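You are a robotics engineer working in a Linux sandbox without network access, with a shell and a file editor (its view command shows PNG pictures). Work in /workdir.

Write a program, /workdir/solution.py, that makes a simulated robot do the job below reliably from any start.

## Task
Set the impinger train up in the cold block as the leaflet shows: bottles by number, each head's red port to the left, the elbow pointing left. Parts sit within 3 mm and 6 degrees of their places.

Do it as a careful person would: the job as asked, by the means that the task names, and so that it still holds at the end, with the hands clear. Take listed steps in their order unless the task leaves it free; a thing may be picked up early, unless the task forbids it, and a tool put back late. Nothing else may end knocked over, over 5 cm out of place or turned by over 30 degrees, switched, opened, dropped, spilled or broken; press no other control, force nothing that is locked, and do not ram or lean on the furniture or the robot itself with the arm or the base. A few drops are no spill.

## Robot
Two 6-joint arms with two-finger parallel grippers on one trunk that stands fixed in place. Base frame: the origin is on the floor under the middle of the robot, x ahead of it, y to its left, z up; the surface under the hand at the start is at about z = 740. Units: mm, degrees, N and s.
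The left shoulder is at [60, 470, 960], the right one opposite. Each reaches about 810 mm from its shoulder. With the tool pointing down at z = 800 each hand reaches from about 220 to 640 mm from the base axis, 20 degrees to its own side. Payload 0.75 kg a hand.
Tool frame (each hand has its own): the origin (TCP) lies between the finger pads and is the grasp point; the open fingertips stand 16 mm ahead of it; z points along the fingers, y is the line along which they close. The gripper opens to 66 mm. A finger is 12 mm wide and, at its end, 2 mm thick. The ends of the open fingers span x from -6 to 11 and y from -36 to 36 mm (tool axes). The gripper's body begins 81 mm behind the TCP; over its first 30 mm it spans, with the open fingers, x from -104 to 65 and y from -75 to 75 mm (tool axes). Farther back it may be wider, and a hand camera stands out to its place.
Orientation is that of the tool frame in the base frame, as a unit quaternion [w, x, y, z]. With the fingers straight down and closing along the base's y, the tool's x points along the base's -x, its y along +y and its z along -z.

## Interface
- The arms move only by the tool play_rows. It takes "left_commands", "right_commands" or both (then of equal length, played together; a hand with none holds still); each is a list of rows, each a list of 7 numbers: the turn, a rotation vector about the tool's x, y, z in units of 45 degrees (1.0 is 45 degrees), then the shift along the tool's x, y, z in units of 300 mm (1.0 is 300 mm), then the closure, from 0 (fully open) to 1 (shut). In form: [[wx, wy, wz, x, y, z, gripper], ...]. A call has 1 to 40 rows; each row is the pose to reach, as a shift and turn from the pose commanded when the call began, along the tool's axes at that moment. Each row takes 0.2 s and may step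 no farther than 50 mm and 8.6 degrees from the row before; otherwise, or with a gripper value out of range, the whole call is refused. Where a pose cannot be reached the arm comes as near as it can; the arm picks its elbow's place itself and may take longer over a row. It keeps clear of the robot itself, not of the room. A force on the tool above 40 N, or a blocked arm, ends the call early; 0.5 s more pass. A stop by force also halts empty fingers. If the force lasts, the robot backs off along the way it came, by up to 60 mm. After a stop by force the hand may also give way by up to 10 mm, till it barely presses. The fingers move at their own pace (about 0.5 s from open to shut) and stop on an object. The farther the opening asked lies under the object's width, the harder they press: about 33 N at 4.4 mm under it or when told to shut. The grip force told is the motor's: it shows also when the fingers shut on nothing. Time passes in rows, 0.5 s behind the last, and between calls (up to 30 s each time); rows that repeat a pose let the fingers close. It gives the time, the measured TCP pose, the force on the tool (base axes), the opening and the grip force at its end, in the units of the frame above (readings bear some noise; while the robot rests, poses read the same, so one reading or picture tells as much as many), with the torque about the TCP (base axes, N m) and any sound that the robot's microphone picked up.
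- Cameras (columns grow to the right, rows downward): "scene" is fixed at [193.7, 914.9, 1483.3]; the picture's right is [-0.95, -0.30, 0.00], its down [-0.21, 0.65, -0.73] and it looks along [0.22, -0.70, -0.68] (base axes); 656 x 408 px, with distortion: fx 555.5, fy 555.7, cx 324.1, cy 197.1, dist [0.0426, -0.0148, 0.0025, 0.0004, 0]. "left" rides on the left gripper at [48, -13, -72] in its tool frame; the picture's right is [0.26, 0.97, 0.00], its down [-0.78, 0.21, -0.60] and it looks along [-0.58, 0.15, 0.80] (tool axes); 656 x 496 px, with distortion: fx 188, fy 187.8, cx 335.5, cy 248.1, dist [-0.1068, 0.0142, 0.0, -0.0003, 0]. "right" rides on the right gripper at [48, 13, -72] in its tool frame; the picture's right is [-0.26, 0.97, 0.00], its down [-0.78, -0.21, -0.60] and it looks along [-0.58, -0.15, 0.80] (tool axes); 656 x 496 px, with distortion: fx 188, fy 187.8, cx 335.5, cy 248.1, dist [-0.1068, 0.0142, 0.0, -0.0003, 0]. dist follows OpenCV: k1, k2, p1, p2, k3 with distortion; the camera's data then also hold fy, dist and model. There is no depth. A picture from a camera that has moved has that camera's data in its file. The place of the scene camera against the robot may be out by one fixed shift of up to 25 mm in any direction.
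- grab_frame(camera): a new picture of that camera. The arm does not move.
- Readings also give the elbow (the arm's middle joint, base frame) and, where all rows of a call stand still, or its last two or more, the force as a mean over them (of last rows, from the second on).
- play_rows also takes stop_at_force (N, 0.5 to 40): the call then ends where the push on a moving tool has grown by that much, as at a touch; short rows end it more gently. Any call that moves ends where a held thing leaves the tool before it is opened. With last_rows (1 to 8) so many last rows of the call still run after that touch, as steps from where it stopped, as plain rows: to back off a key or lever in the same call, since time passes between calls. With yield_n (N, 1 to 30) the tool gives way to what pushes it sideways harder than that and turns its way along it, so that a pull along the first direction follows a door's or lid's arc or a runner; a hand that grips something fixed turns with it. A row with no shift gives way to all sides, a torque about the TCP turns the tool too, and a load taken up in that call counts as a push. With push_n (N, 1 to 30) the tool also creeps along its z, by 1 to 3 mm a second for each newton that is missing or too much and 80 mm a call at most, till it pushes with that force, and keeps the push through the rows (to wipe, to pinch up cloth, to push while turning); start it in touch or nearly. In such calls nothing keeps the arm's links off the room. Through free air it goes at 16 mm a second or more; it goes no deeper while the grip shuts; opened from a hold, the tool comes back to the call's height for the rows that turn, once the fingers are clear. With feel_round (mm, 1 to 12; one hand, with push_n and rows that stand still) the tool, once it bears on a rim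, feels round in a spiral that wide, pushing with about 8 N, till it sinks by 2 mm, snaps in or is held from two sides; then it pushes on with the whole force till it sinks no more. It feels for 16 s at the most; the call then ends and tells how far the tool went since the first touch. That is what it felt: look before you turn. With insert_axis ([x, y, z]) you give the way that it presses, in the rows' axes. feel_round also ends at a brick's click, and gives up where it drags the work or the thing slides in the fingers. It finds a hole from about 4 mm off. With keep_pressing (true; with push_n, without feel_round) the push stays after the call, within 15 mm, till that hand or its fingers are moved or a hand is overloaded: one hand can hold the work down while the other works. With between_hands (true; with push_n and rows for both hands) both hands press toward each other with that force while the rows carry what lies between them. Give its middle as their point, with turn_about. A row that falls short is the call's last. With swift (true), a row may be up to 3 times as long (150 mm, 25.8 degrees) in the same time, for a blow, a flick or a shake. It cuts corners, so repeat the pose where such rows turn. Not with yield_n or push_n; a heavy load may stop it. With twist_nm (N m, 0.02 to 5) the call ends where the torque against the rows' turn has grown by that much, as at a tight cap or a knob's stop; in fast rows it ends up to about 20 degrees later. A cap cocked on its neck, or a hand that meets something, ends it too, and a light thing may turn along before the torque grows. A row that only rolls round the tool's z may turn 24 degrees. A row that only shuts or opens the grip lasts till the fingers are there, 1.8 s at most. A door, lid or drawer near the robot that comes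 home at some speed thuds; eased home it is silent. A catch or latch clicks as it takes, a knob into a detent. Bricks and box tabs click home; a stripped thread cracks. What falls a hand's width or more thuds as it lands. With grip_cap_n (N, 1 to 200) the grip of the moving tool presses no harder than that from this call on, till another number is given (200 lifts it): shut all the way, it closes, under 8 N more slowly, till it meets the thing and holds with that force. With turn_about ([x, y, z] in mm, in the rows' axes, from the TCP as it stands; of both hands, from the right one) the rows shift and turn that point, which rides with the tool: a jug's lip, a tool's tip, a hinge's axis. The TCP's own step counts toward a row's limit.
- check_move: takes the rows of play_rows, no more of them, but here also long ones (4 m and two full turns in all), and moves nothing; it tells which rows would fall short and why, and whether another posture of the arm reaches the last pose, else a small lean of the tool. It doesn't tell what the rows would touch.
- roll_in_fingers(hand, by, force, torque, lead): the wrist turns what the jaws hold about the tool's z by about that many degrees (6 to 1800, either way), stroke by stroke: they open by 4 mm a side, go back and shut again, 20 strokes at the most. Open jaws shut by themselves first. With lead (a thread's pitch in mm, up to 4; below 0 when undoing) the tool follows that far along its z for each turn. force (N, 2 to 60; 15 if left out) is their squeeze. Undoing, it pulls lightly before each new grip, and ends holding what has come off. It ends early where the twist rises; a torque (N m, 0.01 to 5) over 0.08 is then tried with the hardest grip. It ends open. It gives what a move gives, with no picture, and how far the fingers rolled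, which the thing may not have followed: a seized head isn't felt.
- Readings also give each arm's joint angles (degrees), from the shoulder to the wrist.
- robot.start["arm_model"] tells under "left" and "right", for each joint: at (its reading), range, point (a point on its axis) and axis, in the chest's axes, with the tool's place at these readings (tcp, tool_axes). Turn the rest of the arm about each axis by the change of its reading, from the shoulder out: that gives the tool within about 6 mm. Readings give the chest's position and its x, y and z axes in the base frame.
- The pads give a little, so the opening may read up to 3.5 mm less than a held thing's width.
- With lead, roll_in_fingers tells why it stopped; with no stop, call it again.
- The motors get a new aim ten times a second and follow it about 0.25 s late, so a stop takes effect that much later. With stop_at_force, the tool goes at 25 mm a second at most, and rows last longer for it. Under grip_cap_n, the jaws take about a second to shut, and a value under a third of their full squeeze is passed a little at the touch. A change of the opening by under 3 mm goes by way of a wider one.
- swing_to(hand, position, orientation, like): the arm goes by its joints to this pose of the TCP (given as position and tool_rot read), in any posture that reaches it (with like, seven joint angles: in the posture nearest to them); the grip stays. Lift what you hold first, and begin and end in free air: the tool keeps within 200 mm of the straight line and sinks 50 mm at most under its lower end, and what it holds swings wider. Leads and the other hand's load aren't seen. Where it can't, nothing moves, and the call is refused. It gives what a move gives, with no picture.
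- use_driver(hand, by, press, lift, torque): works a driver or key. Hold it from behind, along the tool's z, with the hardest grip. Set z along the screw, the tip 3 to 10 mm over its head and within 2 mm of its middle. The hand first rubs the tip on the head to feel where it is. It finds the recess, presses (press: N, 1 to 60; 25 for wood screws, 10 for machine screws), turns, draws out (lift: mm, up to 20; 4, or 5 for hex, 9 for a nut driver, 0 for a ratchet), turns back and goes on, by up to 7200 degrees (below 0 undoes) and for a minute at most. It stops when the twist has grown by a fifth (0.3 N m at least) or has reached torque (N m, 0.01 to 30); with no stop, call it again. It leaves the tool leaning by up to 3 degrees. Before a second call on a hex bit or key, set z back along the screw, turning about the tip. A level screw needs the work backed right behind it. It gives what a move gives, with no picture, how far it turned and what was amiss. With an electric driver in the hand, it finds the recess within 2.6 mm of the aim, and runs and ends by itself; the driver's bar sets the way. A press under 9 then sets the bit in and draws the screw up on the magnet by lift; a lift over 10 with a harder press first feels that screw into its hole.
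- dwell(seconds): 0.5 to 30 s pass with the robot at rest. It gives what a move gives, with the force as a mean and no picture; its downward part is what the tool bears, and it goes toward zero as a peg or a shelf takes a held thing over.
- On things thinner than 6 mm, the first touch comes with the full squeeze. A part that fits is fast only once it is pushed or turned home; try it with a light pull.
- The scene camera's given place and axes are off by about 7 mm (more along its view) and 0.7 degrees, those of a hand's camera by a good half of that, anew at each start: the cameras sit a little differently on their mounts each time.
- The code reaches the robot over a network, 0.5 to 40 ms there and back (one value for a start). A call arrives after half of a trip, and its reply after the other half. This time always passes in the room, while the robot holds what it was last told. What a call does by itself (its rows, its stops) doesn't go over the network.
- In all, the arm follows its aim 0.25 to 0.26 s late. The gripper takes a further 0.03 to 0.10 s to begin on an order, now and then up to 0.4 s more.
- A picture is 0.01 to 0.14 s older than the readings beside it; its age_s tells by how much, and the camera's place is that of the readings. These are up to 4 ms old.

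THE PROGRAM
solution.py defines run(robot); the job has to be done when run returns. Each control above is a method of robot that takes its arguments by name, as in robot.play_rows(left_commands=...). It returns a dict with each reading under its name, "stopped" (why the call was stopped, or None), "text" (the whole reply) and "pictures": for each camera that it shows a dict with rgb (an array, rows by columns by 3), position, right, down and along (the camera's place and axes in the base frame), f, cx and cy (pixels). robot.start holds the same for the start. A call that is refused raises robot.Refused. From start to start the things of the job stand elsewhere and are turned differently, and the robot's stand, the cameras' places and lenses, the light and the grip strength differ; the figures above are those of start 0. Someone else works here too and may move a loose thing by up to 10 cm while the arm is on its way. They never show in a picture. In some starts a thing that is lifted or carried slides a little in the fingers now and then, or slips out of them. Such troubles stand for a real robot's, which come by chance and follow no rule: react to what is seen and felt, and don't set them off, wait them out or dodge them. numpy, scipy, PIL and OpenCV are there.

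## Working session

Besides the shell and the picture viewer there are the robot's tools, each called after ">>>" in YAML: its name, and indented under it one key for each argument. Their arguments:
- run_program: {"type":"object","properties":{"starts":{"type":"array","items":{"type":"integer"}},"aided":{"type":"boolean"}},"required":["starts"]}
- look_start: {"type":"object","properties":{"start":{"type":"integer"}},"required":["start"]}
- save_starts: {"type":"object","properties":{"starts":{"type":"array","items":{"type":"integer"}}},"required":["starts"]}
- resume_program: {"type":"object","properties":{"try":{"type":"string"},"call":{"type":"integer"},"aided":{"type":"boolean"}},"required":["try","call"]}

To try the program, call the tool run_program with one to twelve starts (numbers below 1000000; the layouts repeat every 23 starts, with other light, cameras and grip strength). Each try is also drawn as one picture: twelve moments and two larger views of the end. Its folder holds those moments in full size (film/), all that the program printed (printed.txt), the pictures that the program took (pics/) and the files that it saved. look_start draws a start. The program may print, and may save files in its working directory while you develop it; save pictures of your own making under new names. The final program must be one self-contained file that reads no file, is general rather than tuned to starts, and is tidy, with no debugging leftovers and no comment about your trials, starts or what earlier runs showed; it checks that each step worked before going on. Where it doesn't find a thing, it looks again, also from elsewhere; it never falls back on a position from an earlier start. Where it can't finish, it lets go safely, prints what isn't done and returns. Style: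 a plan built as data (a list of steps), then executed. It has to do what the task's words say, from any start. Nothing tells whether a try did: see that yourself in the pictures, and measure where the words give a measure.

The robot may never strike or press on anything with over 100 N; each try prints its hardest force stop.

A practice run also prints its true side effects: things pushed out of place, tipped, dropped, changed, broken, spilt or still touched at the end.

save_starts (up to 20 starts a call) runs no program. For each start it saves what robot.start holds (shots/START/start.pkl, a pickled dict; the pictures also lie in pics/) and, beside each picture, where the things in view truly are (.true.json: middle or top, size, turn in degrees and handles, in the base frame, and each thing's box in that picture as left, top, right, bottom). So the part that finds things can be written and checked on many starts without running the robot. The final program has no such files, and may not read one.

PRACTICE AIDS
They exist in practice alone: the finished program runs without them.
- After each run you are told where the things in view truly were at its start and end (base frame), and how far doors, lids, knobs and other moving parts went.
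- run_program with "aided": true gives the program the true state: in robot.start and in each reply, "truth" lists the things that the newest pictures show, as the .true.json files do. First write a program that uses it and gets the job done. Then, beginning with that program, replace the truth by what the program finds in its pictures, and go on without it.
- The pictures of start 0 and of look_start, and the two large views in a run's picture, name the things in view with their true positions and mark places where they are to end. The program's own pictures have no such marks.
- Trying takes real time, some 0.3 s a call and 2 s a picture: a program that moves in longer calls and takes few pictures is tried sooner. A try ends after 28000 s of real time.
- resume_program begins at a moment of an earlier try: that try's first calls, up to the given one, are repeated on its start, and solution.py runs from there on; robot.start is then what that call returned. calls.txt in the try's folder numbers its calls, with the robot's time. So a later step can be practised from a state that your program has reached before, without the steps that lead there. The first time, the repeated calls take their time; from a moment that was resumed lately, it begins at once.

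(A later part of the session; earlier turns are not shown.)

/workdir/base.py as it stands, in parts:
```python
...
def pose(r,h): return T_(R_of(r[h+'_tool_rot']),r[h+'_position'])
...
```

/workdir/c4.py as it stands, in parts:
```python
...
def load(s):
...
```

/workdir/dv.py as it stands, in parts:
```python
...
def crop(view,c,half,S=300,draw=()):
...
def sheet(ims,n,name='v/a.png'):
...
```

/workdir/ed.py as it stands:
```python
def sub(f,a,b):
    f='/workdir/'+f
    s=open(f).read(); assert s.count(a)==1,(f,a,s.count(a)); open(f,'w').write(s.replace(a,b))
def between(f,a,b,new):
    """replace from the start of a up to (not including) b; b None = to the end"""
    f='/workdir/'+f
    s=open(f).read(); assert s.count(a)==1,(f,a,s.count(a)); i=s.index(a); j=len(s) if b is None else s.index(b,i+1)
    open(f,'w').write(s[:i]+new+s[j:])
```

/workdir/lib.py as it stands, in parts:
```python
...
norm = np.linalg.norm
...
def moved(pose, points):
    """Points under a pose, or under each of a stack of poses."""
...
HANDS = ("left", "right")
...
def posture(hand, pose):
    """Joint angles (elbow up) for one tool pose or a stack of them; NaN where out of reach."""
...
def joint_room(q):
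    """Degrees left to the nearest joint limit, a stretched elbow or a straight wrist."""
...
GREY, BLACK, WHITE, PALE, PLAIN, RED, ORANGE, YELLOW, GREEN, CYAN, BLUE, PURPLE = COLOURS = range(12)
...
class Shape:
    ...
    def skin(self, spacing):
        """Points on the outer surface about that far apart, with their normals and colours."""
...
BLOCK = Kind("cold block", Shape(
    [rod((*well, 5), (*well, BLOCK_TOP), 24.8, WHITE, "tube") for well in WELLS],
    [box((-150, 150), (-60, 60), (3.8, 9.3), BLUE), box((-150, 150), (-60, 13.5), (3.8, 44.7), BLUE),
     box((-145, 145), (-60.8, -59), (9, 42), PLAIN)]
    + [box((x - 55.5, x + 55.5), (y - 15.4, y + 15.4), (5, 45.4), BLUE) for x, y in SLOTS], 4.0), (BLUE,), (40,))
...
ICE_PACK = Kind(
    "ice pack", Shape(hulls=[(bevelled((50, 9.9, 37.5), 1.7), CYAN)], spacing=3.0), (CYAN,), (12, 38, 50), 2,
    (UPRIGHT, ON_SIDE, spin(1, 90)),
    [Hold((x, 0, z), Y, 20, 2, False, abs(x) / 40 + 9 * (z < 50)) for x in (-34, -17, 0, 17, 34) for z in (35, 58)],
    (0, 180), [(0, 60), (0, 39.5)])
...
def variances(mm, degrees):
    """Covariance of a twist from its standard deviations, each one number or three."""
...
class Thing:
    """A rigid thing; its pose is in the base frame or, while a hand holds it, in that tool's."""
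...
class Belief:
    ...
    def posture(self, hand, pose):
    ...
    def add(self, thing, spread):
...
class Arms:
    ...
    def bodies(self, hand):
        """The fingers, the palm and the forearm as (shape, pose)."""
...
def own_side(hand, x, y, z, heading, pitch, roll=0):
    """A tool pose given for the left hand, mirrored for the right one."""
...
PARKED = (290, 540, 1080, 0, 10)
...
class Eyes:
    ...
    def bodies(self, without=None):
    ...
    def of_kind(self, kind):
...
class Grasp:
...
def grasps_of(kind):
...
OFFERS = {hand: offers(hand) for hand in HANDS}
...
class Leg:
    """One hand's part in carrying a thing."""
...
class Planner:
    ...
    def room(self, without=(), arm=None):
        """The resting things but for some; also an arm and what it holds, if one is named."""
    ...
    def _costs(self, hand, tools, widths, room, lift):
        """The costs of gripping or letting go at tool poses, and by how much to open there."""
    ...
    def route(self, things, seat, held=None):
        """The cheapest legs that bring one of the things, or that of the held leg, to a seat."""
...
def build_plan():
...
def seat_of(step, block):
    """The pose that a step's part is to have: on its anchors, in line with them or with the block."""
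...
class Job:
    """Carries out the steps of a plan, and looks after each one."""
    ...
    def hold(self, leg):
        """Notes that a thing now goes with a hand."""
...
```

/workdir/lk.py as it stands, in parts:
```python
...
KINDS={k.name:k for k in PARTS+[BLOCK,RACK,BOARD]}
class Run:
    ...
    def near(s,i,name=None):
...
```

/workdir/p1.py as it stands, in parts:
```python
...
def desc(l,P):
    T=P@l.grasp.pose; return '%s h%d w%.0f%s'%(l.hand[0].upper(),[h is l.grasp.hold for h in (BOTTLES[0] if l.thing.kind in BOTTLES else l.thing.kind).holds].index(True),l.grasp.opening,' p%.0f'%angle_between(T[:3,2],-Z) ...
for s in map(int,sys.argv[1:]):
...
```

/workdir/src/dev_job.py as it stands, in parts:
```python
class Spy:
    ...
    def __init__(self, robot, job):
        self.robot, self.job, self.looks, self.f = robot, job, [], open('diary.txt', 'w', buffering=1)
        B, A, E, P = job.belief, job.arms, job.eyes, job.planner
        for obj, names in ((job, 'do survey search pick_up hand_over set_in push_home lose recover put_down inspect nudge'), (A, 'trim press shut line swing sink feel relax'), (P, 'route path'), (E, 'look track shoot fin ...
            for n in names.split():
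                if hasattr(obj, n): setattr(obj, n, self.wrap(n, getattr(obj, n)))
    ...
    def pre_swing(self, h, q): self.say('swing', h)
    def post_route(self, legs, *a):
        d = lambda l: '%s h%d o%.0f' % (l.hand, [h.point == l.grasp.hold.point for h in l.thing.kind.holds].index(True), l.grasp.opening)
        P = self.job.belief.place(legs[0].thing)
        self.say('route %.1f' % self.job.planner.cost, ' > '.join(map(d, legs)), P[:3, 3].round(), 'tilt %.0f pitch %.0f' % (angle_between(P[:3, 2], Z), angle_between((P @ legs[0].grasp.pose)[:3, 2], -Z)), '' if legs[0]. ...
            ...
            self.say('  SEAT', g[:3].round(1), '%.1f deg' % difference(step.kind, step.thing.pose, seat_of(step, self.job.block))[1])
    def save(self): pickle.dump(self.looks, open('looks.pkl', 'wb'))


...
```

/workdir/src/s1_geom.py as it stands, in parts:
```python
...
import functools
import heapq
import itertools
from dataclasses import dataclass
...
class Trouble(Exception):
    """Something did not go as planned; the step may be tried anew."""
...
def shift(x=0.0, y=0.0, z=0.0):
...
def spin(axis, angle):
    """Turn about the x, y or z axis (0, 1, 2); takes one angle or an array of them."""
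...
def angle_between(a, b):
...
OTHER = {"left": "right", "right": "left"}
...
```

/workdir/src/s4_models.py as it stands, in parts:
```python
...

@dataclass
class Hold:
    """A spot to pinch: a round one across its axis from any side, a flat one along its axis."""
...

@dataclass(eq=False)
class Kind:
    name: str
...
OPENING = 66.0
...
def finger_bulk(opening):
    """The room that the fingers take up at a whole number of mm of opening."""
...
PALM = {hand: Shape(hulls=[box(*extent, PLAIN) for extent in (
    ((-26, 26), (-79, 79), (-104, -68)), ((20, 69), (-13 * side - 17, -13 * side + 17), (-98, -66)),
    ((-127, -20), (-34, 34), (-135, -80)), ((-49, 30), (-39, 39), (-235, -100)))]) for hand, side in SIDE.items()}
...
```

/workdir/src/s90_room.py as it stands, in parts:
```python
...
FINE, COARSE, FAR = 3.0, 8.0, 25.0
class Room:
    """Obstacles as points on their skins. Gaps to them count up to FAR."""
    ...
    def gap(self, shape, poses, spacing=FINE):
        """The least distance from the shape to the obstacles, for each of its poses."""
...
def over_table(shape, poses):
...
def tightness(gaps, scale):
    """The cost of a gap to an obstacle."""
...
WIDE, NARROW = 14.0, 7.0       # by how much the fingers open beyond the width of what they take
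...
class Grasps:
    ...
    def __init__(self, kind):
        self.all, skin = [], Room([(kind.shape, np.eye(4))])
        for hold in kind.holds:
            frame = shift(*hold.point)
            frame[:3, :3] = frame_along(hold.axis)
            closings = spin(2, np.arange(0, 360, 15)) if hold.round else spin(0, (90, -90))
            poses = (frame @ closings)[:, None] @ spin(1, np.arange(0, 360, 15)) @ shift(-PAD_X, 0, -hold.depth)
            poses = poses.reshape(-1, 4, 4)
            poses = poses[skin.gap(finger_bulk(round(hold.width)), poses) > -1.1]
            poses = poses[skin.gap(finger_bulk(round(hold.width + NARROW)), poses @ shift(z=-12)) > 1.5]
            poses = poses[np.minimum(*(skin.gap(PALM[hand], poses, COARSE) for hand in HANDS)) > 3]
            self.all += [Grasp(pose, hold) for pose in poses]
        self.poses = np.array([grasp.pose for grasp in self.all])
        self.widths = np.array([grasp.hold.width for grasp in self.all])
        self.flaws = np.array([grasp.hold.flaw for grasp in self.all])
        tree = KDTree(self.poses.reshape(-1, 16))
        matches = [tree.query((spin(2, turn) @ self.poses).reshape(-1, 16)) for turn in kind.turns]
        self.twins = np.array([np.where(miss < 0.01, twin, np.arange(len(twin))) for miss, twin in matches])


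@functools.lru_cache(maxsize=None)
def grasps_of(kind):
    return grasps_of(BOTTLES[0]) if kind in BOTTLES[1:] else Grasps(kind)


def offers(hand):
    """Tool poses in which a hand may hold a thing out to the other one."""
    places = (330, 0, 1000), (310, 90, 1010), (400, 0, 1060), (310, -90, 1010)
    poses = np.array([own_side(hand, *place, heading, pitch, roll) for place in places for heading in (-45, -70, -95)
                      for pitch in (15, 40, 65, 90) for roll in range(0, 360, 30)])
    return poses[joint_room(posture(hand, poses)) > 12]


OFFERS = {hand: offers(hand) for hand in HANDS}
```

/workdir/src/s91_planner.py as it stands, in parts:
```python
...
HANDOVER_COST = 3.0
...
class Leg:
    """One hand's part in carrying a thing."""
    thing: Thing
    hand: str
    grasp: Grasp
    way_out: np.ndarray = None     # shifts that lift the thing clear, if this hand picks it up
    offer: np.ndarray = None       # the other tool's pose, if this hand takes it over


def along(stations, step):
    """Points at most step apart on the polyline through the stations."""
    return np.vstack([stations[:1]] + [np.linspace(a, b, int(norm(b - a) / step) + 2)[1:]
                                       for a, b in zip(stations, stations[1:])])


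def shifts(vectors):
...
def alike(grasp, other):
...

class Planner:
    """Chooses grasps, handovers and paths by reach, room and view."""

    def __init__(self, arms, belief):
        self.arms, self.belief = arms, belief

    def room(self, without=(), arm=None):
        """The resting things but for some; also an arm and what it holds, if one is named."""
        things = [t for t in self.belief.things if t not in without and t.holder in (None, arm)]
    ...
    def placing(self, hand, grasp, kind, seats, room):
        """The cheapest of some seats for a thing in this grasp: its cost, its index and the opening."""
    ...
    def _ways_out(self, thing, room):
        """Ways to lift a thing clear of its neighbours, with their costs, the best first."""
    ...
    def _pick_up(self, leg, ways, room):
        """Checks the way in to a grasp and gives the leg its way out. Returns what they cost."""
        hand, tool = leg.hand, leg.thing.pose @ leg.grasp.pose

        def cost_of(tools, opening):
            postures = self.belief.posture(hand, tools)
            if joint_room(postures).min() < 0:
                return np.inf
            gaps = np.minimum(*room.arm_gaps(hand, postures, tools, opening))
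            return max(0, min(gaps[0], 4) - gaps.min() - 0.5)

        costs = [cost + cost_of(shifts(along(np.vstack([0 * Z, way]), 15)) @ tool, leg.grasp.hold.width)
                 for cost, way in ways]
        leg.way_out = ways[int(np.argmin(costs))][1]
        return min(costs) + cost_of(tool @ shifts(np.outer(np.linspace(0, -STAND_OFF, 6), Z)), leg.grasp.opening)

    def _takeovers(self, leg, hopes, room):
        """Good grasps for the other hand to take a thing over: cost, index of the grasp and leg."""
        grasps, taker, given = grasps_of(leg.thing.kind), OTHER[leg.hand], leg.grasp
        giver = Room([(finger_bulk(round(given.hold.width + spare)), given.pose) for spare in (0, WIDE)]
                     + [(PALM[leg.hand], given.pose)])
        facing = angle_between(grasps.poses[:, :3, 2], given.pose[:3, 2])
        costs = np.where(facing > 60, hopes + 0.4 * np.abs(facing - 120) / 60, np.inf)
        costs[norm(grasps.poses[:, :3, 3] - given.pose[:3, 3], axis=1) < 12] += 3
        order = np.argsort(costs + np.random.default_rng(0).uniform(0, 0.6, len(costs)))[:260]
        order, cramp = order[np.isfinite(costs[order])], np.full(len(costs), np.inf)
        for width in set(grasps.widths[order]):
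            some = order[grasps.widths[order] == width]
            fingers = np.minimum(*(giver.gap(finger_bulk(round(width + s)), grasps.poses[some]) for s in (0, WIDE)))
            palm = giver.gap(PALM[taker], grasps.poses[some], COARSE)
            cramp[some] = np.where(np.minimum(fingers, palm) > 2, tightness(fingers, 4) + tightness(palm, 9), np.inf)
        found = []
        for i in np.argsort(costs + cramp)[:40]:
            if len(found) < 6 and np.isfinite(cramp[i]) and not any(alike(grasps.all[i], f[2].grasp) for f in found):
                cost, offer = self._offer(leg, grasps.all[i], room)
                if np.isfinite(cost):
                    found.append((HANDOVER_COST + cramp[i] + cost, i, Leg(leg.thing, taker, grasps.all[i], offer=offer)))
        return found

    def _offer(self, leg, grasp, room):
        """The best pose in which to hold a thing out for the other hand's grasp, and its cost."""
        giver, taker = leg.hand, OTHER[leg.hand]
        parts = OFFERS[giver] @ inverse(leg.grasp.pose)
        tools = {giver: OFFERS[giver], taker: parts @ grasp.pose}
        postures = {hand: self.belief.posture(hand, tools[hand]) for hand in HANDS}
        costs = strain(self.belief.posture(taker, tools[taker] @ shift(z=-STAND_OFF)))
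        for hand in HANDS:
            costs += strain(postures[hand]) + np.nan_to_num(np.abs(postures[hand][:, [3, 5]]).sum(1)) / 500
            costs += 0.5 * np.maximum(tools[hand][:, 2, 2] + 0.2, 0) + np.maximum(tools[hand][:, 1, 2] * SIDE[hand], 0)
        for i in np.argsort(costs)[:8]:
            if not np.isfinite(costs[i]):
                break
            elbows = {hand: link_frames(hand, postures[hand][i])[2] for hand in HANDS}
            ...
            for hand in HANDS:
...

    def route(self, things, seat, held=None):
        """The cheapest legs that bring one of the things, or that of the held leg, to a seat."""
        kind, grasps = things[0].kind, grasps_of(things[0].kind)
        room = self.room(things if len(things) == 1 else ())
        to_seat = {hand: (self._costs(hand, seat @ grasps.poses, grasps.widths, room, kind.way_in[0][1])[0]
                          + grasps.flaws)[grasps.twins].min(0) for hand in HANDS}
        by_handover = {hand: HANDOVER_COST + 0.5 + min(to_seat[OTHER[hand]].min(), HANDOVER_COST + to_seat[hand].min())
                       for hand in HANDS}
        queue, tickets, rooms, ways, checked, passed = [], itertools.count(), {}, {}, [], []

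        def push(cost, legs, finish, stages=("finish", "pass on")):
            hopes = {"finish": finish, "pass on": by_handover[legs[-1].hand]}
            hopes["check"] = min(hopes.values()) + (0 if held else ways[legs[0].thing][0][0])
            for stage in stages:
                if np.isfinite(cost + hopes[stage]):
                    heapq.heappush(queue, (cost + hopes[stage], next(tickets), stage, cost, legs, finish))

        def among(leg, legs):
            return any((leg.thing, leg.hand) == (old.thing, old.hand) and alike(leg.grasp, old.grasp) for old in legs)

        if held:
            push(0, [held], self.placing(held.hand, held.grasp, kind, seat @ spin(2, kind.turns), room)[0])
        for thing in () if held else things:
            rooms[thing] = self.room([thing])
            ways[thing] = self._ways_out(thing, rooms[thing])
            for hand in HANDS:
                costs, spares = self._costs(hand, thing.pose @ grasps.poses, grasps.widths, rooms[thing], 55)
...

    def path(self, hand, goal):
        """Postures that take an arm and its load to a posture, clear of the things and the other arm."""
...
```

View /workdir/v/a.png

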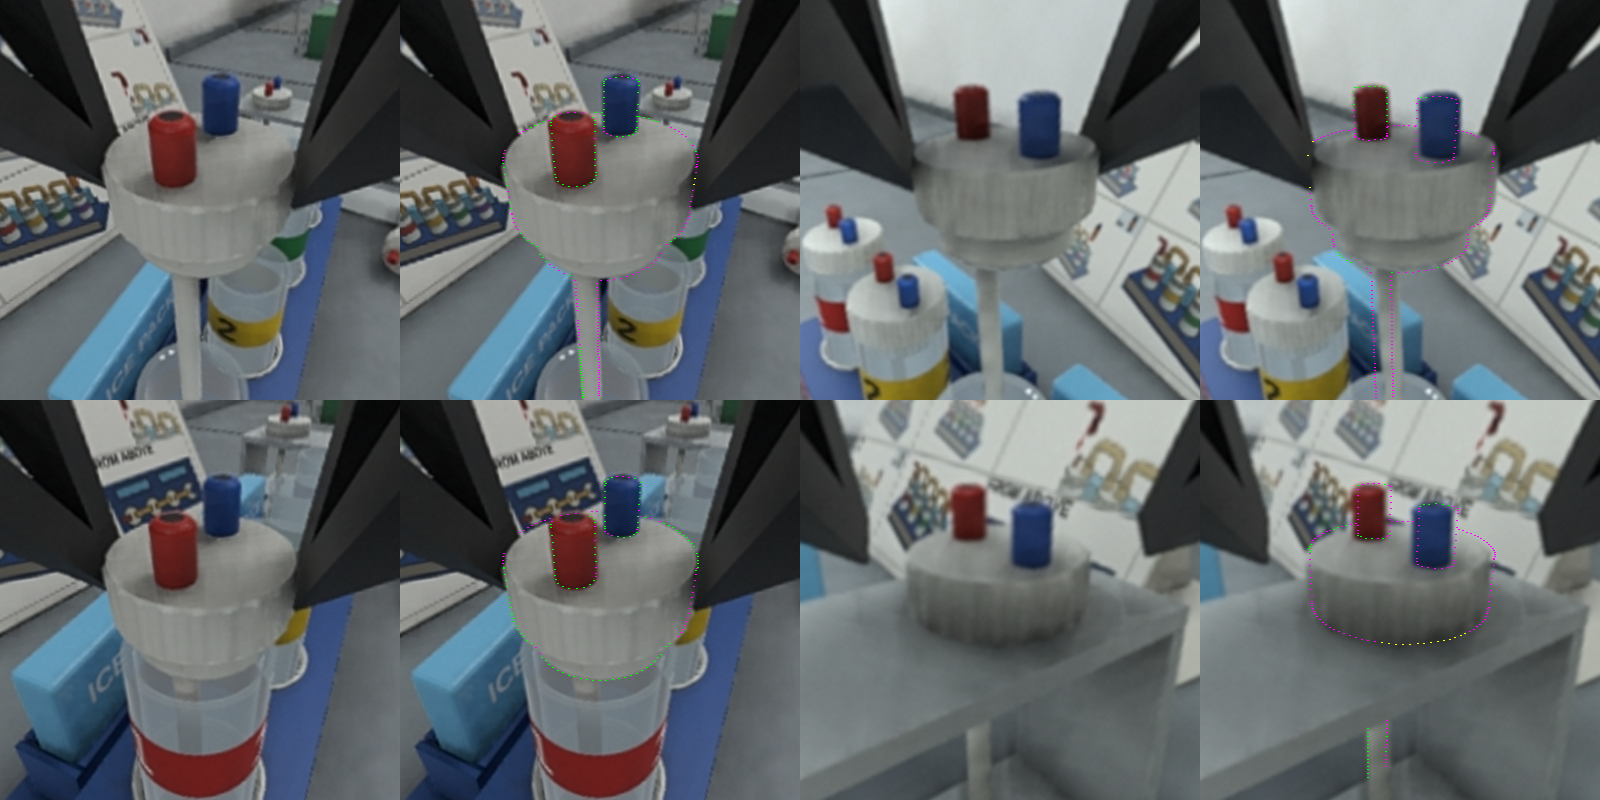

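```bash
cd /workdir && export OMP_NUM_THREADS=1; grep -n -A14 "LOSE" runs/012_start0/diary.txt | cut -c1-170 | head -24; grep -A22 "LOSE" runs/016_start7/diary.txt | cut -c1-170
```

```text
69: 202.6 #132 LOSE bottle 1
70- 202.6 #132 search ['bottle 1']
71- 202.6 #132 swing left
72- 212.0 #139 lacking []
73- 212.0 #139 route 4.5 left h0 o56 [470. 568. 759.] tilt 89 pitch 44 [[0.0, 0.0, 115.0]]
74- 220.2 #142   look colk:0.97/65(0.9,0.1) bot1:1.00/47(0.6,0.4)
75- 225.8 #147   trim 4 [-4.   2.2 -1.7] -> [ 0.6 -0.5  0.6] 0.3 deg
76- 225.8 #148   look colk:0.78/49(1.1,0.1) bot1:0.97/37(0.4,0.1)
77- 230.9 #153   trim 4 [-4.3  0.6 -2.7] -> [-3.4  0.  -3.4] 1.0 deg
78- 233.1 #154   shut 42 40.7
79- 235.8 #156   look *bot1:0.73/47(0.7,0.8) colk:?0.87/15(0.0,0.0) bot4:NO0.11/35(0.0,0.0)
80- 235.8 #156 route 1.1 left h0 o56 [473. 562. 880.] tilt 90 pitch 45 [[0.0, 0.0, 115.0]]
81- 246.2 #159   look *bot1:0.73/50(0.2,0.2) colk:1.00/34(0.8,0.0)
82- 250.4 #163   trim 3 [-1.5  2.5 -0. ] -> [1.  0.8 0.7] 0.4 deg
83- 250.4 #164   look *bot1:0.71/56(0.3,0.2) colk:1.00/29(0.2,0.0)
 302.8 #161 LOSE bottle 4
 302.8 #161 search ['bottle 4']
 302.8 #161 swing left
 313.7 #168 lacking []
 313.7 #168 route 4.5 left h2 o56 > right h0 o56 [539. 524. 759.] tilt 90 pitch 15 [[0.0, 0.0, 55.0]]
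 322.3 #171   look bot4:1.00/90(2.2,0.2)
 325.9 #173   trim 1 [-0.1  1.5 -0.3] -> [ 0.   0.3 -0.8] 0.5 deg
 325.9 #174   look bot4:0.99/83(0.9,0.1)
 327.3 #175   trim 0 [-0.8  0.7  0.1] -> [-0.8  0.7  0.1] 0.2 deg
 329.5 #176   shut 42 40.4
 331.2 #178   look *bot4:1.00/73(0.3,0.2)
 331.2 #178 route 3.8 left h2 o56 > right h0 o56 [542. 521. 817.] tilt 90 pitch 15 [[0.0, 0.0, 55.0]]
 336.9 #180   look *bot4:0.93/90(0.1,0.2) colk:0.98/93(0.3,0.0)
 342.4 #183   look colk:0.93/133(3.0,0.4) *bot4:1.00/65(1.6,0.8)
 351.9 #188   trim 4 [ 4.4 -4.   6.5] -> [ 0.6 -2.8  2.5] 0.7 deg
 351.9 #189   look colk:0.99/134(1.1,0.1) head:NO0.32/31(0.0,0.0) *bot4:0.98/66(0.7,0.3)
 361.3 #194   trim 4 [-0.5 -2.8  4.3] -> [-0.6 -1.9  3.7] 0.7 deg
 363.7 #195   shut 42 39.5
 366.8 #198   look *bot4:0.98/102(0.6,2.8) colk:0.99/134(0.4,0.1)
 366.8 #198 route 0.4 right h0 o56 [ 366.   22. 1051.] tilt 72 pitch 70 
 375.5 #201   look *bot4:0.90/164(0.2,0.2) colk:0.98/65(2.7,0.3)
 382.7 #205   trim 3 [ 1.4 -2.8  0.2] -> [1.4 1.6 9.2] 1.1 deg
 382.7 #206   look *bot4:0.86/152(0.5,0.8) colk:0.97/80(0.2,0.0)
```

```bash
cd /workdir && export OMP_NUM_THREADS=1; python -c "
from lk import *
ims=[]
for f,i,n in (('012_start0',142,'bottle 1'),('016_start7',171,'bottle 4'),('016_start7',183,'bottle 4'),('016_start7',247,'bottle 1')):
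    v,(k,p),o=Run(f).near(i,n); c=moved(p,np.array([0,0,60.]))
    ims.append(crop(v,c,75,380))
sheet(ims,4)"; tail -5 runs/012_start0/printed.txt | cut -c1-300
```

```text
bottle 1 into well 1: the left arm stopped: stopped in row 6 (left hand): the held thing left the tool; the commanded pose is now the measured one
bottle 1 into well 1: it doesn't sit right
bottle 1 into well 1: it doesn't sit right
END gave up on: bottle 1 into well 1
t 307.9 cpu 35
```

View /workdir/v/a.png

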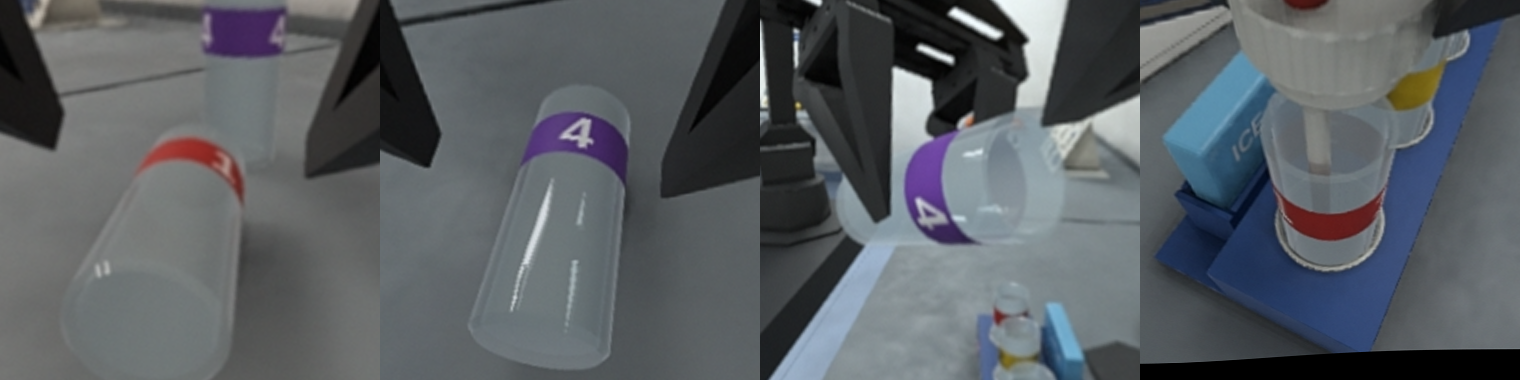

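```bash
cd /workdir && export OMP_NUM_THREADS=1; python - <<'EOF'
from ed import *
f='src/dev_job.py'
sub(f,"    def post_route(self","""    def pre_route(self, things, seat, held=None):
        J, B = self.job, self.job.belief; ix = lambda t: B.things.index(t) if t in B.things else None
        self.states.append(dict(i=len(self.robot.log) - 1, things=[(t.kind.name, t.pose, t.holder) for t in B.things], errors=copy.deepcopy(B.errors), reading=dict(B.reading), width=dict(J.arms.width), steps=[ix(s.thing) for s in J.plan], args=([ix(t) for t in things], seat), held=held and (held.hand, held.grasp.pose, held.grasp.hold.point)))
    def post_route(self""")
sub(f,"        B, A, E, P =","        self.states = []\n        B, A, E, P =")
sub(f,"def save(self): pickle.dump(self.looks, open('looks.pkl', 'wb'))","def save(self): pickle.dump(self.looks, open('looks.pkl', 'wb')); pickle.dump(self.states, open('states.pkl', 'wb'))")
EOF
cat >> lk.py <<'EOF'
class NoRobot:
    Refused=Exception
    def __init__(s): s.start=pickle.load(open('/workdir/shots/0/start.pkl','rb'))
def job_of(things,st=None):
    J=Job(NoRobot(),build_plan()); B=J.belief
    for n,p,*h in things:
        t=Thing(KINDS[n],p); t.holder=h[0] if h else None; B.add(t,variances(1,1))
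    J.block=J.eyes.of_kind(BLOCK)[0]
    for h in HANDS: B.reading[h]=posture(h,own_side(h,*PARKED))
    if st:
        B.errors,B.reading,J.arms.width=st['errors'],st['reading'],st['width']
        for s,i in zip(J.plan,st['steps']): s.thing=None if i is None else B.things[i]
        if st['held']:
            h,p,pt=st['held']; t=[t for t in B.things if t.holder==h][0]; J.held=Leg(t,h,Grasp(p,[o for o in t.kind.holds if o.point==pt][0]))
    return J
def state(folder,i=-1):
    S=pickle.load(open('runs/%s/states.pkl'%folder,'rb')); st=S[-1] if i<0 else [s for s in S if s['i']==i][0]
    J=job_of(st['things'],st); return J,([J.belief.things[k] for k in st['args'][0]],st['args'][1],J.held)
EOF
cat > g1.py <<'EOF'
from lk import *
for f in ('016_start14','016_start15','016_start22'):
    R=Run(f); J=job_of(R.looks[max(R.looks)][4]); P=J.planner; seat=seat_of(J.plan[1],J.block)
    t=max(J.eyes.of_kind(ICE_PACK),key=lambda t:norm(t.pose[:3,3]-seat_of(J.plan[0],J.block)[:3,3])); G=grasps_of(ICE_PACK); room=P.room([t])
    print(f,t.pose[:3,3],seat[:3,3])
    for h in HANDS:
        print(h,'pick',np.sort(P._costs(h,t.pose@G.poses,G.widths,room,55)[0])[:3],'seat',np.sort(P._costs(h,seat@G.poses,G.widths,room,60)[0])[:3],'reach',joint_room(posture(h,seat@G.poses)).max(),joint_room(posture(h,t.pose@G.poses)).max())
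EOF
python g1.py
```

```text
016_start14 [661.62 -56.99 740.12] [544.76 -99.78 750.03]
left pick [inf inf inf] seat [inf inf inf] reach -10.5289799247319 -99.0
right pick [inf inf inf] seat [0.58 0.59 0.66] reach 20.49370492107162 -6.170417765199133
016_start15 [674.56 386.01 739.62] [541.17 -12.38 750.02]
left pick [0.18 0.21 0.22] seat [inf inf inf] reach 3.6920968748056993 25.88470839040805
right pick [inf inf inf] seat [2.46 2.69 2.73] reach 17.11194790531635 -99.0
016_start22 [560.5  253.69 741.35] [ 524.41 -101.78  749.99]
left pick [0.13 0.13 0.13] seat [inf inf inf] reach -0.5937351188228206 23.142494045006835
right pick [inf inf inf] seat [0.46 0.46 0.51] reach 24.0147546786733 -99.0
```

```bash
cd /workdir && export OMP_NUM_THREADS=1; cat > g1.py <<'EOF'
from lk import *
for f in ('016_start22',):
    R=Run(f); J=job_of(R.looks[max(R.looks)][4]); P=J.planner; seat=seat_of(J.plan[1],J.block)
    t=max(J.eyes.of_kind(ICE_PACK),key=lambda t:norm(t.pose[:3,3]-seat_of(J.plan[0],J.block)[:3,3]))
    tk,of,pu=P._takeovers,P._offer,P._pick_up
    def a(leg,*k):
        r=tk(leg,*k); print('takeovers',leg.hand,leg.grasp.hold.point,leg.grasp.pose[:3,2],[round(x[0],1) for x in r]); return r
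    def b(leg,g,room):
        r=of(leg,g,room); n.append(r[0]); return r
    n=[]; P._takeovers,P._offer=a,b
    try: print(P.route([t],seat))
    except Trouble as e: print(e)
    print(len(n),np.isfinite(n).sum(),len(OFFERS['left']))
EOF
python g1.py 2>&1 | tail -24
```

```text
takeovers left (-34, 0, 35) [-0.26 -0.   -0.97] [np.float64(3.9), np.float64(3.7), np.float64(3.9), np.float64(3.7), np.float64(3.7), np.float64(4.0)]
takeovers left (-34, 0, 58) [-0.26 -0.   -0.97] [np.float64(3.7), np.float64(3.9), np.float64(3.8), np.float64(3.7), np.float64(3.7), np.float64(3.9)]
takeovers left (-17, 0, 35) [-0.26 -0.   -0.97] [np.float64(3.9), np.float64(3.7), np.float64(3.6), np.float64(3.9), np.float64(3.9), np.float64(3.9)]
takeovers left (-17, 0, 58) [-0.26 -0.   -0.97] [np.float64(3.8), np.float64(3.7), np.float64(3.9), np.float64(3.7), np.float64(3.9), np.float64(3.7)]
takeovers left (0, 0, 58) [-0.26 -0.   -0.97] [np.float64(3.9), np.float64(3.7), np.float64(3.8), np.float64(3.7), np.float64(3.9), np.float64(3.9)]
takeovers left (17, 0, 58) [ 0.26  0.   -0.97] [np.float64(3.8), np.float64(3.7), np.float64(3.9), np.float64(3.7), np.float64(3.9), np.float64(3.7)]
takeovers left (34, 0, 58) [ 0.26  0.   -0.97] [np.float64(3.7), np.float64(3.9), np.float64(3.8), np.float64(3.7), np.float64(3.7), np.float64(3.9)]
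takeovers left (0, 0, 58) [ 0.26  0.   -0.97] [np.float64(3.9), np.float64(3.7), np.float64(3.8), np.float64(3.7), np.float64(3.9), np.float64(3.9)]
takeovers left (17, 0, 35) [ 0.26  0.   -0.97] [np.float64(3.9), np.float64(3.7), np.float64(3.6), np.float64(3.9), np.float64(3.9), np.float64(3.9)]
takeovers left (-17, 0, 58) [ 0.26  0.   -0.97] [np.float64(3.6), np.float64(3.7), np.float64(3.7), np.float64(3.6), np.float64(3.8), np.float64(3.8)]
takeovers left (-34, 0, 58) [ 0.  0. -1.] [np.float64(3.7), np.float64(3.6), np.float64(3.7), np.float64(3.6), np.float64(3.6), np.float64(3.7)]
takeovers left (-17, 0, 35) [ 0.  0. -1.] [np.float64(3.6), np.float64(3.7), np.float64(3.7), np.float64(3.8), np.float64(3.9), np.float64(3.9)]
takeovers left (0, 0, 35) [ 0.  0. -1.] [np.float64(3.9), np.float64(4.1), np.float64(4.1), np.float64(4.0), np.float64(4.1), np.float64(4.2)]
takeovers left (0, 0, 35) [-0. -0. -1.] [np.float64(3.9), np.float64(4.1), np.float64(4.1), np.float64(4.0), np.float64(4.1), np.float64(4.2)]
takeovers left (17, 0, 58) [-0. -0. -1.] [np.float64(3.7), np.float64(3.6), np.float64(3.6), np.float64(3.7), np.float64(3.8), np.float64(3.6)]
takeovers left (-34, 0, 35) [ 0.  0. -1.] [np.float64(3.7), np.float64(3.6), np.float64(3.6), np.float64(3.7), np.float64(3.6), np.float64(3.7)]
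takeovers left (34, 0, 58) [-0. -0. -1.] [np.float64(3.7), np.float64(3.7), np.float64(3.7), np.float64(3.6), np.float64(3.6), np.float64(3.6)]
takeovers left (17, 0, 35) [-0. -0. -1.] [np.float64(3.6), np.float64(3.7), np.float64(3.7), np.float64(3.8), np.float64(3.9), np.float64(3.9)]
takeovers left (-17, 0, 58) [-0.26  0.   -0.97] [np.float64(3.6), np.float64(3.7), np.float64(3.6), np.float64(3.7), np.float64(3.6), np.float64(3.8)]
takeovers left (0, 0, 58) [ 0.26 -0.   -0.97] [np.float64(3.6), np.float64(3.8), np.float64(3.8), np.float64(4.0), np.float64(3.9), np.float64(3.9)]
found no way to bring the ice pack to its place
120 120 398
```

```bash
cd /workdir && export OMP_NUM_THREADS=1; python - <<'EOF'
from ed import *
f='src/s90_room.py'
sub(f,'''        self.twins = np.array([np.where(miss < 0.01, twin, np.arange(len(twin))) for miss, twin in matches])
''','''        self.twins = np.array([np.where(miss < 0.01, twin, np.arange(len(twin))) for miss, twin in matches])


# Balls (x, y, z, radius) that roughly fill a finger, with y counted from its pad, and the rest of a hand.
FINGER_BALLS = np.array([(3, 2, 11, 4), (3, 4, 0, 7), (2, 7, -14, 10), (1, 10, -30, 14), (1, 14, -52, 19)], float)
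PALM_BALLS = np.array([(0, -55, -86, 24), (0, 0, -86, 24), (0, 55, -86, 24), (48, 0, -82, 21), (-50, 0, -107, 30),
                       (-97, 0, -107, 30), (-10, 0, -140, 38)], float)


def hand_balls(grasps):
    """Centres, in the thing's frame, and radii of the balls that fill the hand in each grasp."""
    finger = FINGER_BALLS + np.array([(0, (g.hold.width + NARROW) / 2, 0, 0) for g in grasps])[:, None]
    balls = np.concatenate([finger, finger * (1, -1, 1, 1), np.tile(PALM_BALLS, (len(grasps), 1, 1))], 1)
    return moved(np.array([g.pose for g in grasps]), balls[..., :3]).astype(np.float32), balls[0, :, 3].astype(np.float32)


def rough_gaps(givers, takers):
    """About how far apart two hands are on one thing, for every pair of their grasps."""
    (first, radii), (second, _) = hand_balls(givers), hand_balls(takers)
    gaps = np.full((len(givers), len(takers)), FAR, np.float32)
    for i, j in itertools.product(range(len(radii)), repeat=2):
        square = (first[:, i] ** 2).sum(1)[:, None] + (second[:, j] ** 2).sum(1) - 2 * first[:, i] @ second[:, j].T
        gaps = np.minimum(gaps, np.sqrt(np.abs(square)) - radii[i] - radii[j])
    return gaps
''')
f='src/s91_planner.py'
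sub(f,'''    way_out: np.ndarray = None     # shifts that lift the thing clear, if this hand picks it up
''','''    swivel: float = 0.0            # by which the closing fingers turn the thing on the table
    way_out: np.ndarray = None     # shifts that lift the thing clear, if this hand picks it up
''')
sub(f,'''

def along(''','''

def swivelled(pose, hold, angle):
    """A pose turned about the plumb line through a hold."""
    pivot = moved(pose, np.array(hold.point, float))
    return shift(*pivot) @ spin(2, angle) @ shift(*-pivot) @ pose


def along(''')
sub(f,'''        hand, tool = leg.hand, leg.thing.pose @ leg.grasp.pose

''','''        hand, thing, hold = leg.hand, leg.thing, leg.grasp.hold
        poses = np.array([swivelled(thing.pose, hold, leg.swivel * share) for share in (0, 0.5, 1)])
        tool = poses[-1] @ leg.grasp.pose
        if leg.swivel:
            swept = room.gap(thing.kind.shape, poses)
            itself = Room([(thing.kind.shape, thing.pose)])
            fingers = itself.gap(finger_bulk(round(leg.grasp.opening)), tool @ shifts(np.outer((0, -10, -20), Z)))
            if swept[1:].min() < min(swept[0], 3) or fingers.min() < 3:
                return np.inf

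''')
sub(f,'''        costs = [cost + cost_of(shifts(along(np.vstack([0 * Z, way]), 15)) @ tool, leg.grasp.hold.width)
                 for cost, way in ways]
''','''        costs = [cost + cost_of(shifts(along(np.vstack([0 * Z, way]), 15)) @ tool, hold.width) for cost, way in ways]
''')
between(f,'    def _takeovers(self','    def _offer(self','''    def _picks(self, thing, hand, room, to_seat):
        """The more promising ways for a hand to grip a resting thing: their legs, costs and costs at the seat."""
        grasps, found = grasps_of(thing.kind), []
        loose = over_table(thing.kind.shape, thing.pose[None])[0] < 5 and (thing.kind is ICE_PACK or thing.pose[2, 2] < 0.5)
        for swivel in (0, 20, -20, 40, -40) if loose else (0,):
            if swivel and min([cost for _, cost, _ in found], default=np.inf) < 1.5 + abs(swivel) / 10:
                break
            places = {id(hold): swivelled(thing.pose, hold, swivel) for hold in {id(g.hold): g.hold for g in grasps.all}.values()}
            tools, skew = np.array([places[id(g.hold)] for g in grasps.all]) @ grasps.poses, 0.8 * abs(swivel)
            costs, spares = self._costs(hand, tools, np.minimum(grasps.widths + skew, OPENING - WIDE), room, 55)
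            found += [(Leg(thing, hand, Grasp(grasps.poses[i], grasps.all[i].hold, spares[i] + skew), swivel),
                       costs[i] + abs(swivel) / 10, to_seat[i]) for i in np.flatnonzero(np.isfinite(costs))]
        return found

    def _handover(self, giver, leg, room):
        """Checks that a leg's hand can take a thing over, and gives the leg its offer. Returns what that costs."""
        given, taken = giver.grasp, leg.grasp
        other = Room([(finger_bulk(round(given.hold.width + spare)), given.pose) for spare in (0, WIDE)]
                     + [(PALM[giver.hand], given.pose)])
        fingers = min(other.gap(finger_bulk(round(taken.hold.width + spare)), taken.pose @ shifts(np.outer((0, -15), Z))).min()
                      for spare in (0, WIDE))
        palm = other.gap(PALM[leg.hand], taken.pose[None], COARSE)[0]
        if min(fingers, palm) < 2:
            return np.inf
        cost, leg.offer = self._offer(giver, taken, room)
        return HANDOVER_COST + cost + tightness(fingers, 4) + tightness(palm, 9)

''')
between(f,'    def route(self','    def path(self','''    def route(self, things, seat, held=None):
        """The cheapest legs that bring one of the things, or that of the held leg, to a seat."""
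        kind, grasps = things[0].kind, grasps_of(things[0].kind)
        room, routes = self.room(things if len(things) == 1 else ()), []
        to_seat = {hand: (self._costs(hand, seat @ grasps.poses, grasps.widths, room, kind.way_in[0][1])[0]
                          + grasps.flaws)[grasps.twins].min(0) for hand in HANDS}
        if held:
            first = held, 0, self.placing(held.hand, held.grasp, kind, seat @ spin(2, kind.turns), room)[0]
            routes.append(Routes([first], to_seat, lambda leg: 0, 0))
        for thing in () if held else things:
            around = self.room([thing])
            ways = self._ways_out(thing, around)
            check = functools.partial(self._pick_up, ways=ways, room=around)
            routes += [Routes(picks, to_seat, check, ways[0][0] + 0.2)
                       for picks in (self._picks(thing, hand, around, to_seat[hand]) for hand in HANDS) if picks]
        for _ in range(300 if routes else 0):
            best = min(routes, key=lambda r: r.cost)
            if not np.isfinite(best.cost):
                break
            self.cost = best.cost
            legs = best.check(functools.partial(self._handover, room=room))
            if legs:
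                return legs
        raise Trouble(f"found no way to bring the {kind.name} to its place")

''')
sub(f,'''class Planner:''','''def some_best(costs, count):
    """Indices of low costs, a little shuffled so that they are not all alike."""
    order = np.argsort(costs + np.random.default_rng(0).exponential(1.0, len(costs)))[:count]
    return order[np.isfinite(costs[order])]


class Routes:
    """The ways of one thing from one hand to its seat, through up to two handovers.

    Costs are rough at first; those on the cheapest way are checked one by one till it is all checked.
    """

    def __init__(self, picks, to_seat, check_pick, pick_cost):
        legs, costs, finish = zip(*picks)
        costs, finish = np.array(costs, float), np.array(finish)
        chosen = np.union1d(some_best(costs + finish, 60), some_best(costs, 160))
        self.thing, self.hand, self.to_seat, self.check_pick = legs[0].thing, legs[0].hand, to_seat, check_pick
        self.picks, self.bare = [legs[i] for i in chosen], costs[chosen]
        self.grasps, self.finish = [[leg.grasp for leg in self.picks]], [finish[chosen]]
        self.links, self.checked = [self.bare[None] + pick_cost], {}
        self._choose()

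    def _choose(self):
        """Finds the cheapest way by the costs as they stand; one handover more counts as a hope."""
        reach, origins, ways = np.zeros(1), [], []
        for links, finish in zip(self.links, self.finish):
            total = reach[:, None] + links
            reach = total.min(0)
            origins.append(total.argmin(0))
            way = [(reach + finish).argmin()]
            for origin in origins[::-1]:
                way.insert(0, origin[way[0]])
            ways.append(((reach + finish).min(), way))
        if len(self.links) < 3:
            later = min(self.to_seat[self._hand(k)].min() + HANDOVER_COST * (k + 1 - len(self.links))
                        for k in range(len(self.links), 3))
            ways.append((reach.min() + later + 1, None))
        self.cost, self.way = min(ways, key=lambda w: w[0])

    def _hand(self, stage):
        return OTHER[self.hand] if stage % 2 else self.hand

    def _add_handover(self):
        stage, grasps = len(self.links), grasps_of(self.thing.kind)
        finish = self.to_seat[self._hand(stage)]
        chosen = np.union1d(some_best(finish, 250), some_best(0 * grasps.flaws, 250 if stage == 1 else 0))
        takers = [grasps.all[i] for i in chosen]
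        facing = angle_between(np.array([g.pose[:3, 2] for g in self.grasps[-1]])[:, None], grasps.poses[chosen, :3, 2])
        cramp = tightness(rough_gaps(self.grasps[-1], takers) - 3, 5)
        self.links.append(np.where(facing > 45, HANDOVER_COST + 1 + cramp + np.abs(facing - 120) / 100, np.inf))
        self.grasps.append(takers)
        self.finish.append(finish[chosen])

    def check(self, check_handover):
        """Returns the cheapest way's legs if all of it is checked; else checks one more piece of it."""
        legs = []
        if self.way is None:
            self._add_handover()
        for stage, (i, j) in enumerate(zip(self.way, self.way[1:])) if self.way else ():
            if (stage, i, j) not in self.checked:
                leg = Leg(self.thing, self._hand(stage), self.grasps[stage][j]) if stage else self.picks[j]
                cost = check_handover(legs[-1], leg) if stage else self.bare[j] + self.check_pick(leg)
                if stage and cost > self.links[stage][i, j]:
                    self.links[stage][i] += 0.1
                    self.links[stage][:, j] += 0.1
                self.links[stage][i, j], self.checked[stage, i, j] = cost, leg
                break
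            legs.append(self.checked[stage, i, j])
        if self.way and len(legs) == len(self.way) - 1:
            return legs
        self._choose()
        return None


class Planner:''')
sub('src/s1_geom.py','import heapq\n','')
sub('src/s4_models.py','@dataclass\nclass Hold:','@dataclass(eq=False)\nclass Hold:')
sub(f,"places = {id(hold): swivelled(thing.pose, hold, swivel) for hold in {id(g.hold): g.hold for g in grasps.all}.values()}","places = {hold: swivelled(thing.pose, hold, swivel) for hold in grasps.holds}")
sub(f,"places[id(g.hold)]","places[g.hold]")
sub('src/s90_room.py',"        self.all, skin = [], Room(","        self.holds, self.all, skin = kind.holds, [], Room(")
sub('p1.py',"' p%.0f'%angle_between(T[:3,2],-Z)","' p%.0f%s'%(angle_between(T[:3,2],-Z),' sw%d'%l.swivel if l.swivel else '')")
EOF
python build.py; python p1.py 0 4 9 > /tmp/o1 & python p1.py 13 14 22 > /tmp/o2; wait; cat /tmp/o1 /tmp/o2
```

```text
0 18s ice :1.0[L h5 w34 p0]1s ice :1.0[L h5 w34 p0]0s bott:0.7[L h0 w56 p14]2s bott:0.7[L h0 w56 p13]1s bott:0.7[L h0 w56 p14]1s bott:0.7[L h0 w56 p14]1s head:2.6[L h0 w58 p29]3s head:3.4[L h0 w58 p29]2s head:6.9[R h2 w22 p35>L h0 w58]1s head:18.3[L h0 w66 p27 sw-20>R h1 w20>L h0 w58]1s brid:5.9[R h5 w29 p45>L h0 w26]1s brid:7.2[R h3 w26 p16>L h0 w26]1s brid:6.8[R h4 w26 p18>L h0 w26]1s elbo:9.7[R h0 w29 p31>L h2 w21]1s dryi:1.6[R h1 w36 p45]1s
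4 12s ice :1.2[L h5 w34 p15]0s ice :7.1[L h9 w34 p30]0s bott:0.7[L h0 w56 p14]1s bott:0.7[L h0 w56 p14]1s bott:0.7[L h0 w56 p12]1s bott:1.2[L h0 w56 p28]1s head:5.9[R h3 w22 p45>L h0 w58]1s head:5.6[R h1 w20 p35>L h0 w58]1s head:6.0[R h1 w20 p25>L h0 w58]1s head:FAIL [624. -87. 761.] 1s brid:0.7[L h0 w26 p13]1s brid:1.0[R h0 w26 p43]1s brid:6.3[R h6 w29 p29>L h0 w26 out3]1s elbo:9.0[R h1 w24 p16>L h0 w29]1s drying tube:FAIL [ 730. -156.  741.] 1s
9 9s ice :8.9[R h1 w34 p30>L h9 w34]0s ice pack:FAIL [574. 227. 741.] 0s bott:0.9[L h0 w56 p29]0s bott:1.3[R h0 w56 p46]1s bott:3.0[R h0 w56 p63]0s bott:7.3[L h2 w56 p61>R h0 w56]1s head:3.1[R h0 w58 p45]2s head:2.7[R h0 w58 p27]1s head:2.8[R h0 w58 p30]1s head:7.2[L h1 w20 p43>R h0 w58]0s brid:1.1[R h0 w26 p49]1s brid:0.9[R h0 w26 p30]1s brid:1.6[R h0 w26 p53]0s elbo:10.8[R h0 w22 p17>L h2 w21]0s dryi:11.4[R h1 w29 p31]0s
13 16s ice :1.2[L h5 w34 p30]1s ice :1.0[L h5 w34 p0]0s bott:1.2[L h0 w56 p30]2s bott:0.8[L h0 w56 p15]1s bott:0.7[L h0 w56 p15]1s bott:0.7[L h0 w56 p15]1s head:7.2[R h0 w58 p45>L h0 w58]3s head:6.4[R h2 w22 p59>L h0 w58]2s head:6.4[R h2 w22 p59>L h0 w58]1s head:6.6[R h2 w22 p43>L h0 w58]1s brid:1.0[L h0 w26 p34]1s brid:5.7[R h5 w29 p31>L h0 w26]1s brid:6.2[R h3 w26 p37>L h2 w26]1s elbo:4.4[R h2 w21 p41]0s dryi:6.5[R h1 w36 p0>L h0 w36]1s
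14 14s ice :1.9[L h5 w34 p45]0s ice :13.1[R h1 w50 p45 sw-20>L h8 w34>R h5 w34]0s bott:0.7[L h0 w56 p15]1s bott:1.1[L h0 w56 p30]1s bott:0.7[R h0 w56 p15]1s bott:6.8[L h2 w56 p60>R h0 w56]1s head:3.1[R h0 w58 p46]2s head:3.0[R h0 w58 p30]2s head:8.0[R h3 w22 p21>L h0 w58]1s head:27.1[R h0 w66 p12 sw40>L h1 w20>R h0 w58]1s brid:0.9[L h0 w26 p29]1s brid:1.7[R h0 w26 p46]1s brid:7.4[R h0 w26 p64]1s elbo:9.2[R h0 w29 p14>L h2 w21]0s dryi:9.2[R h1 w36 p28]1s
22 11s ice :1.5[L h5 w34 p30]0s ice :9.5[L h9 w34 p15>R h5 w34]0s bott:0.7[L h0 w56 p15]1s bott:0.8[L h0 w56 p15]1s bott:1.4[L h0 w56 p30]1s bott:7.2[L h2 w56 p60>R h0 w56]1s head:3.3[R h0 w58 p45]2s head:3.0[R h0 w58 p29]1s head:5.9[L h2 w22 p39>R h0 w58]1s head:16.7[R h3 w38 p37 sw20>L h1 w20>R h0 w58]1s brid:1.0[R h0 w26 p44]1s brid:0.7[R h0 w26 p22]1s brid:4.0[R h0 w26 p15]1s elbo:9.8[R h0 w29 p33>L h2 w21]0s dryi:1.5[R h1 w36 p46]1s
```

```bash
cd /workdir && export OMP_NUM_THREADS=1; cat >> lk.py <<'EOF'
COL={GREY:(150,150,150),BLACK:(0,0,0),WHITE:(255,255,255),PALE:(200,200,200),PLAIN:(120,120,120),RED:(0,0,255),ORANGE:(0,140,255),YELLOW:(0,220,255),GREEN:(0,200,0),CYAN:(255,220,80),BLUE:(255,60,0),PURPLE:(200,0,160)}
def top(bodies,c,half,S=400,side=False):
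    im=np.full((S,S,3),60,np.uint8); P=np.vstack([moved(p,s.skin(3.0)[0]) for s,p in bodies]); C=np.concatenate([s.skin(3.0)[2] for s,p in bodies])
    for i in np.argsort(P[:,2]):
        u,v=S/2-(P[i,1]-c[1])*S/2/half,S/2-(P[i,0]-c[0])*S/2/half
        if 0<=u<S and 0<=v<S: cv2.circle(im,(int(u),int(v)),1,COL.get(C[i],(230,200,200)),-1)
    return im
def scene(s):
    import c4
    B,A,E,V=c4.load(s); return job_of([(t.kind.name,t.pose) for t in B.things])
EOF
python -c "
from lk import *
ims=[]
for s,c in ((0,(609,82)),(4,(624,-87)),(14,(651,-189)),(22,(651,-257)),(4,(730,-156)),(9,(520,-60))):
    J=scene(s); ims.append(top(J.eyes.bodies(),c,170 if s!=9 else 330))
    t=min(J.belief.things,key=lambda t:norm(t.pose[:2,3]-c)); print(s,t.kind.name,t.pose[:3,3],t.pose[:3,2],t.pose[:3,0])
sheet(ims,3)"
```

```text
0 head [580.06  78.1  762.43] [-0.96 -0.19  0.2 ] [ 0.23 -0.95  0.21]
4 head [624.45 -87.48 760.63] [-0.72  0.67  0.17] [-0.65 -0.74  0.17]
14 head [ 632.12 -191.86  763.53] [-0.95 -0.32 -0.05] [ 0.3  -0.93  0.2 ]
22 head [ 658.   -224.79  761.86] [0.09 0.98 0.2 ] [-0.98  0.05  0.19]
4 drying tube [ 729.56 -155.94  741.1 ] [-0.02 -0.    1.  ] [ 1.   -0.06  0.02]
9 cold block [568.   -57.28 740.05] [ 0. -0.  1.] [ 0.14 -0.99 -0.  ]
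```

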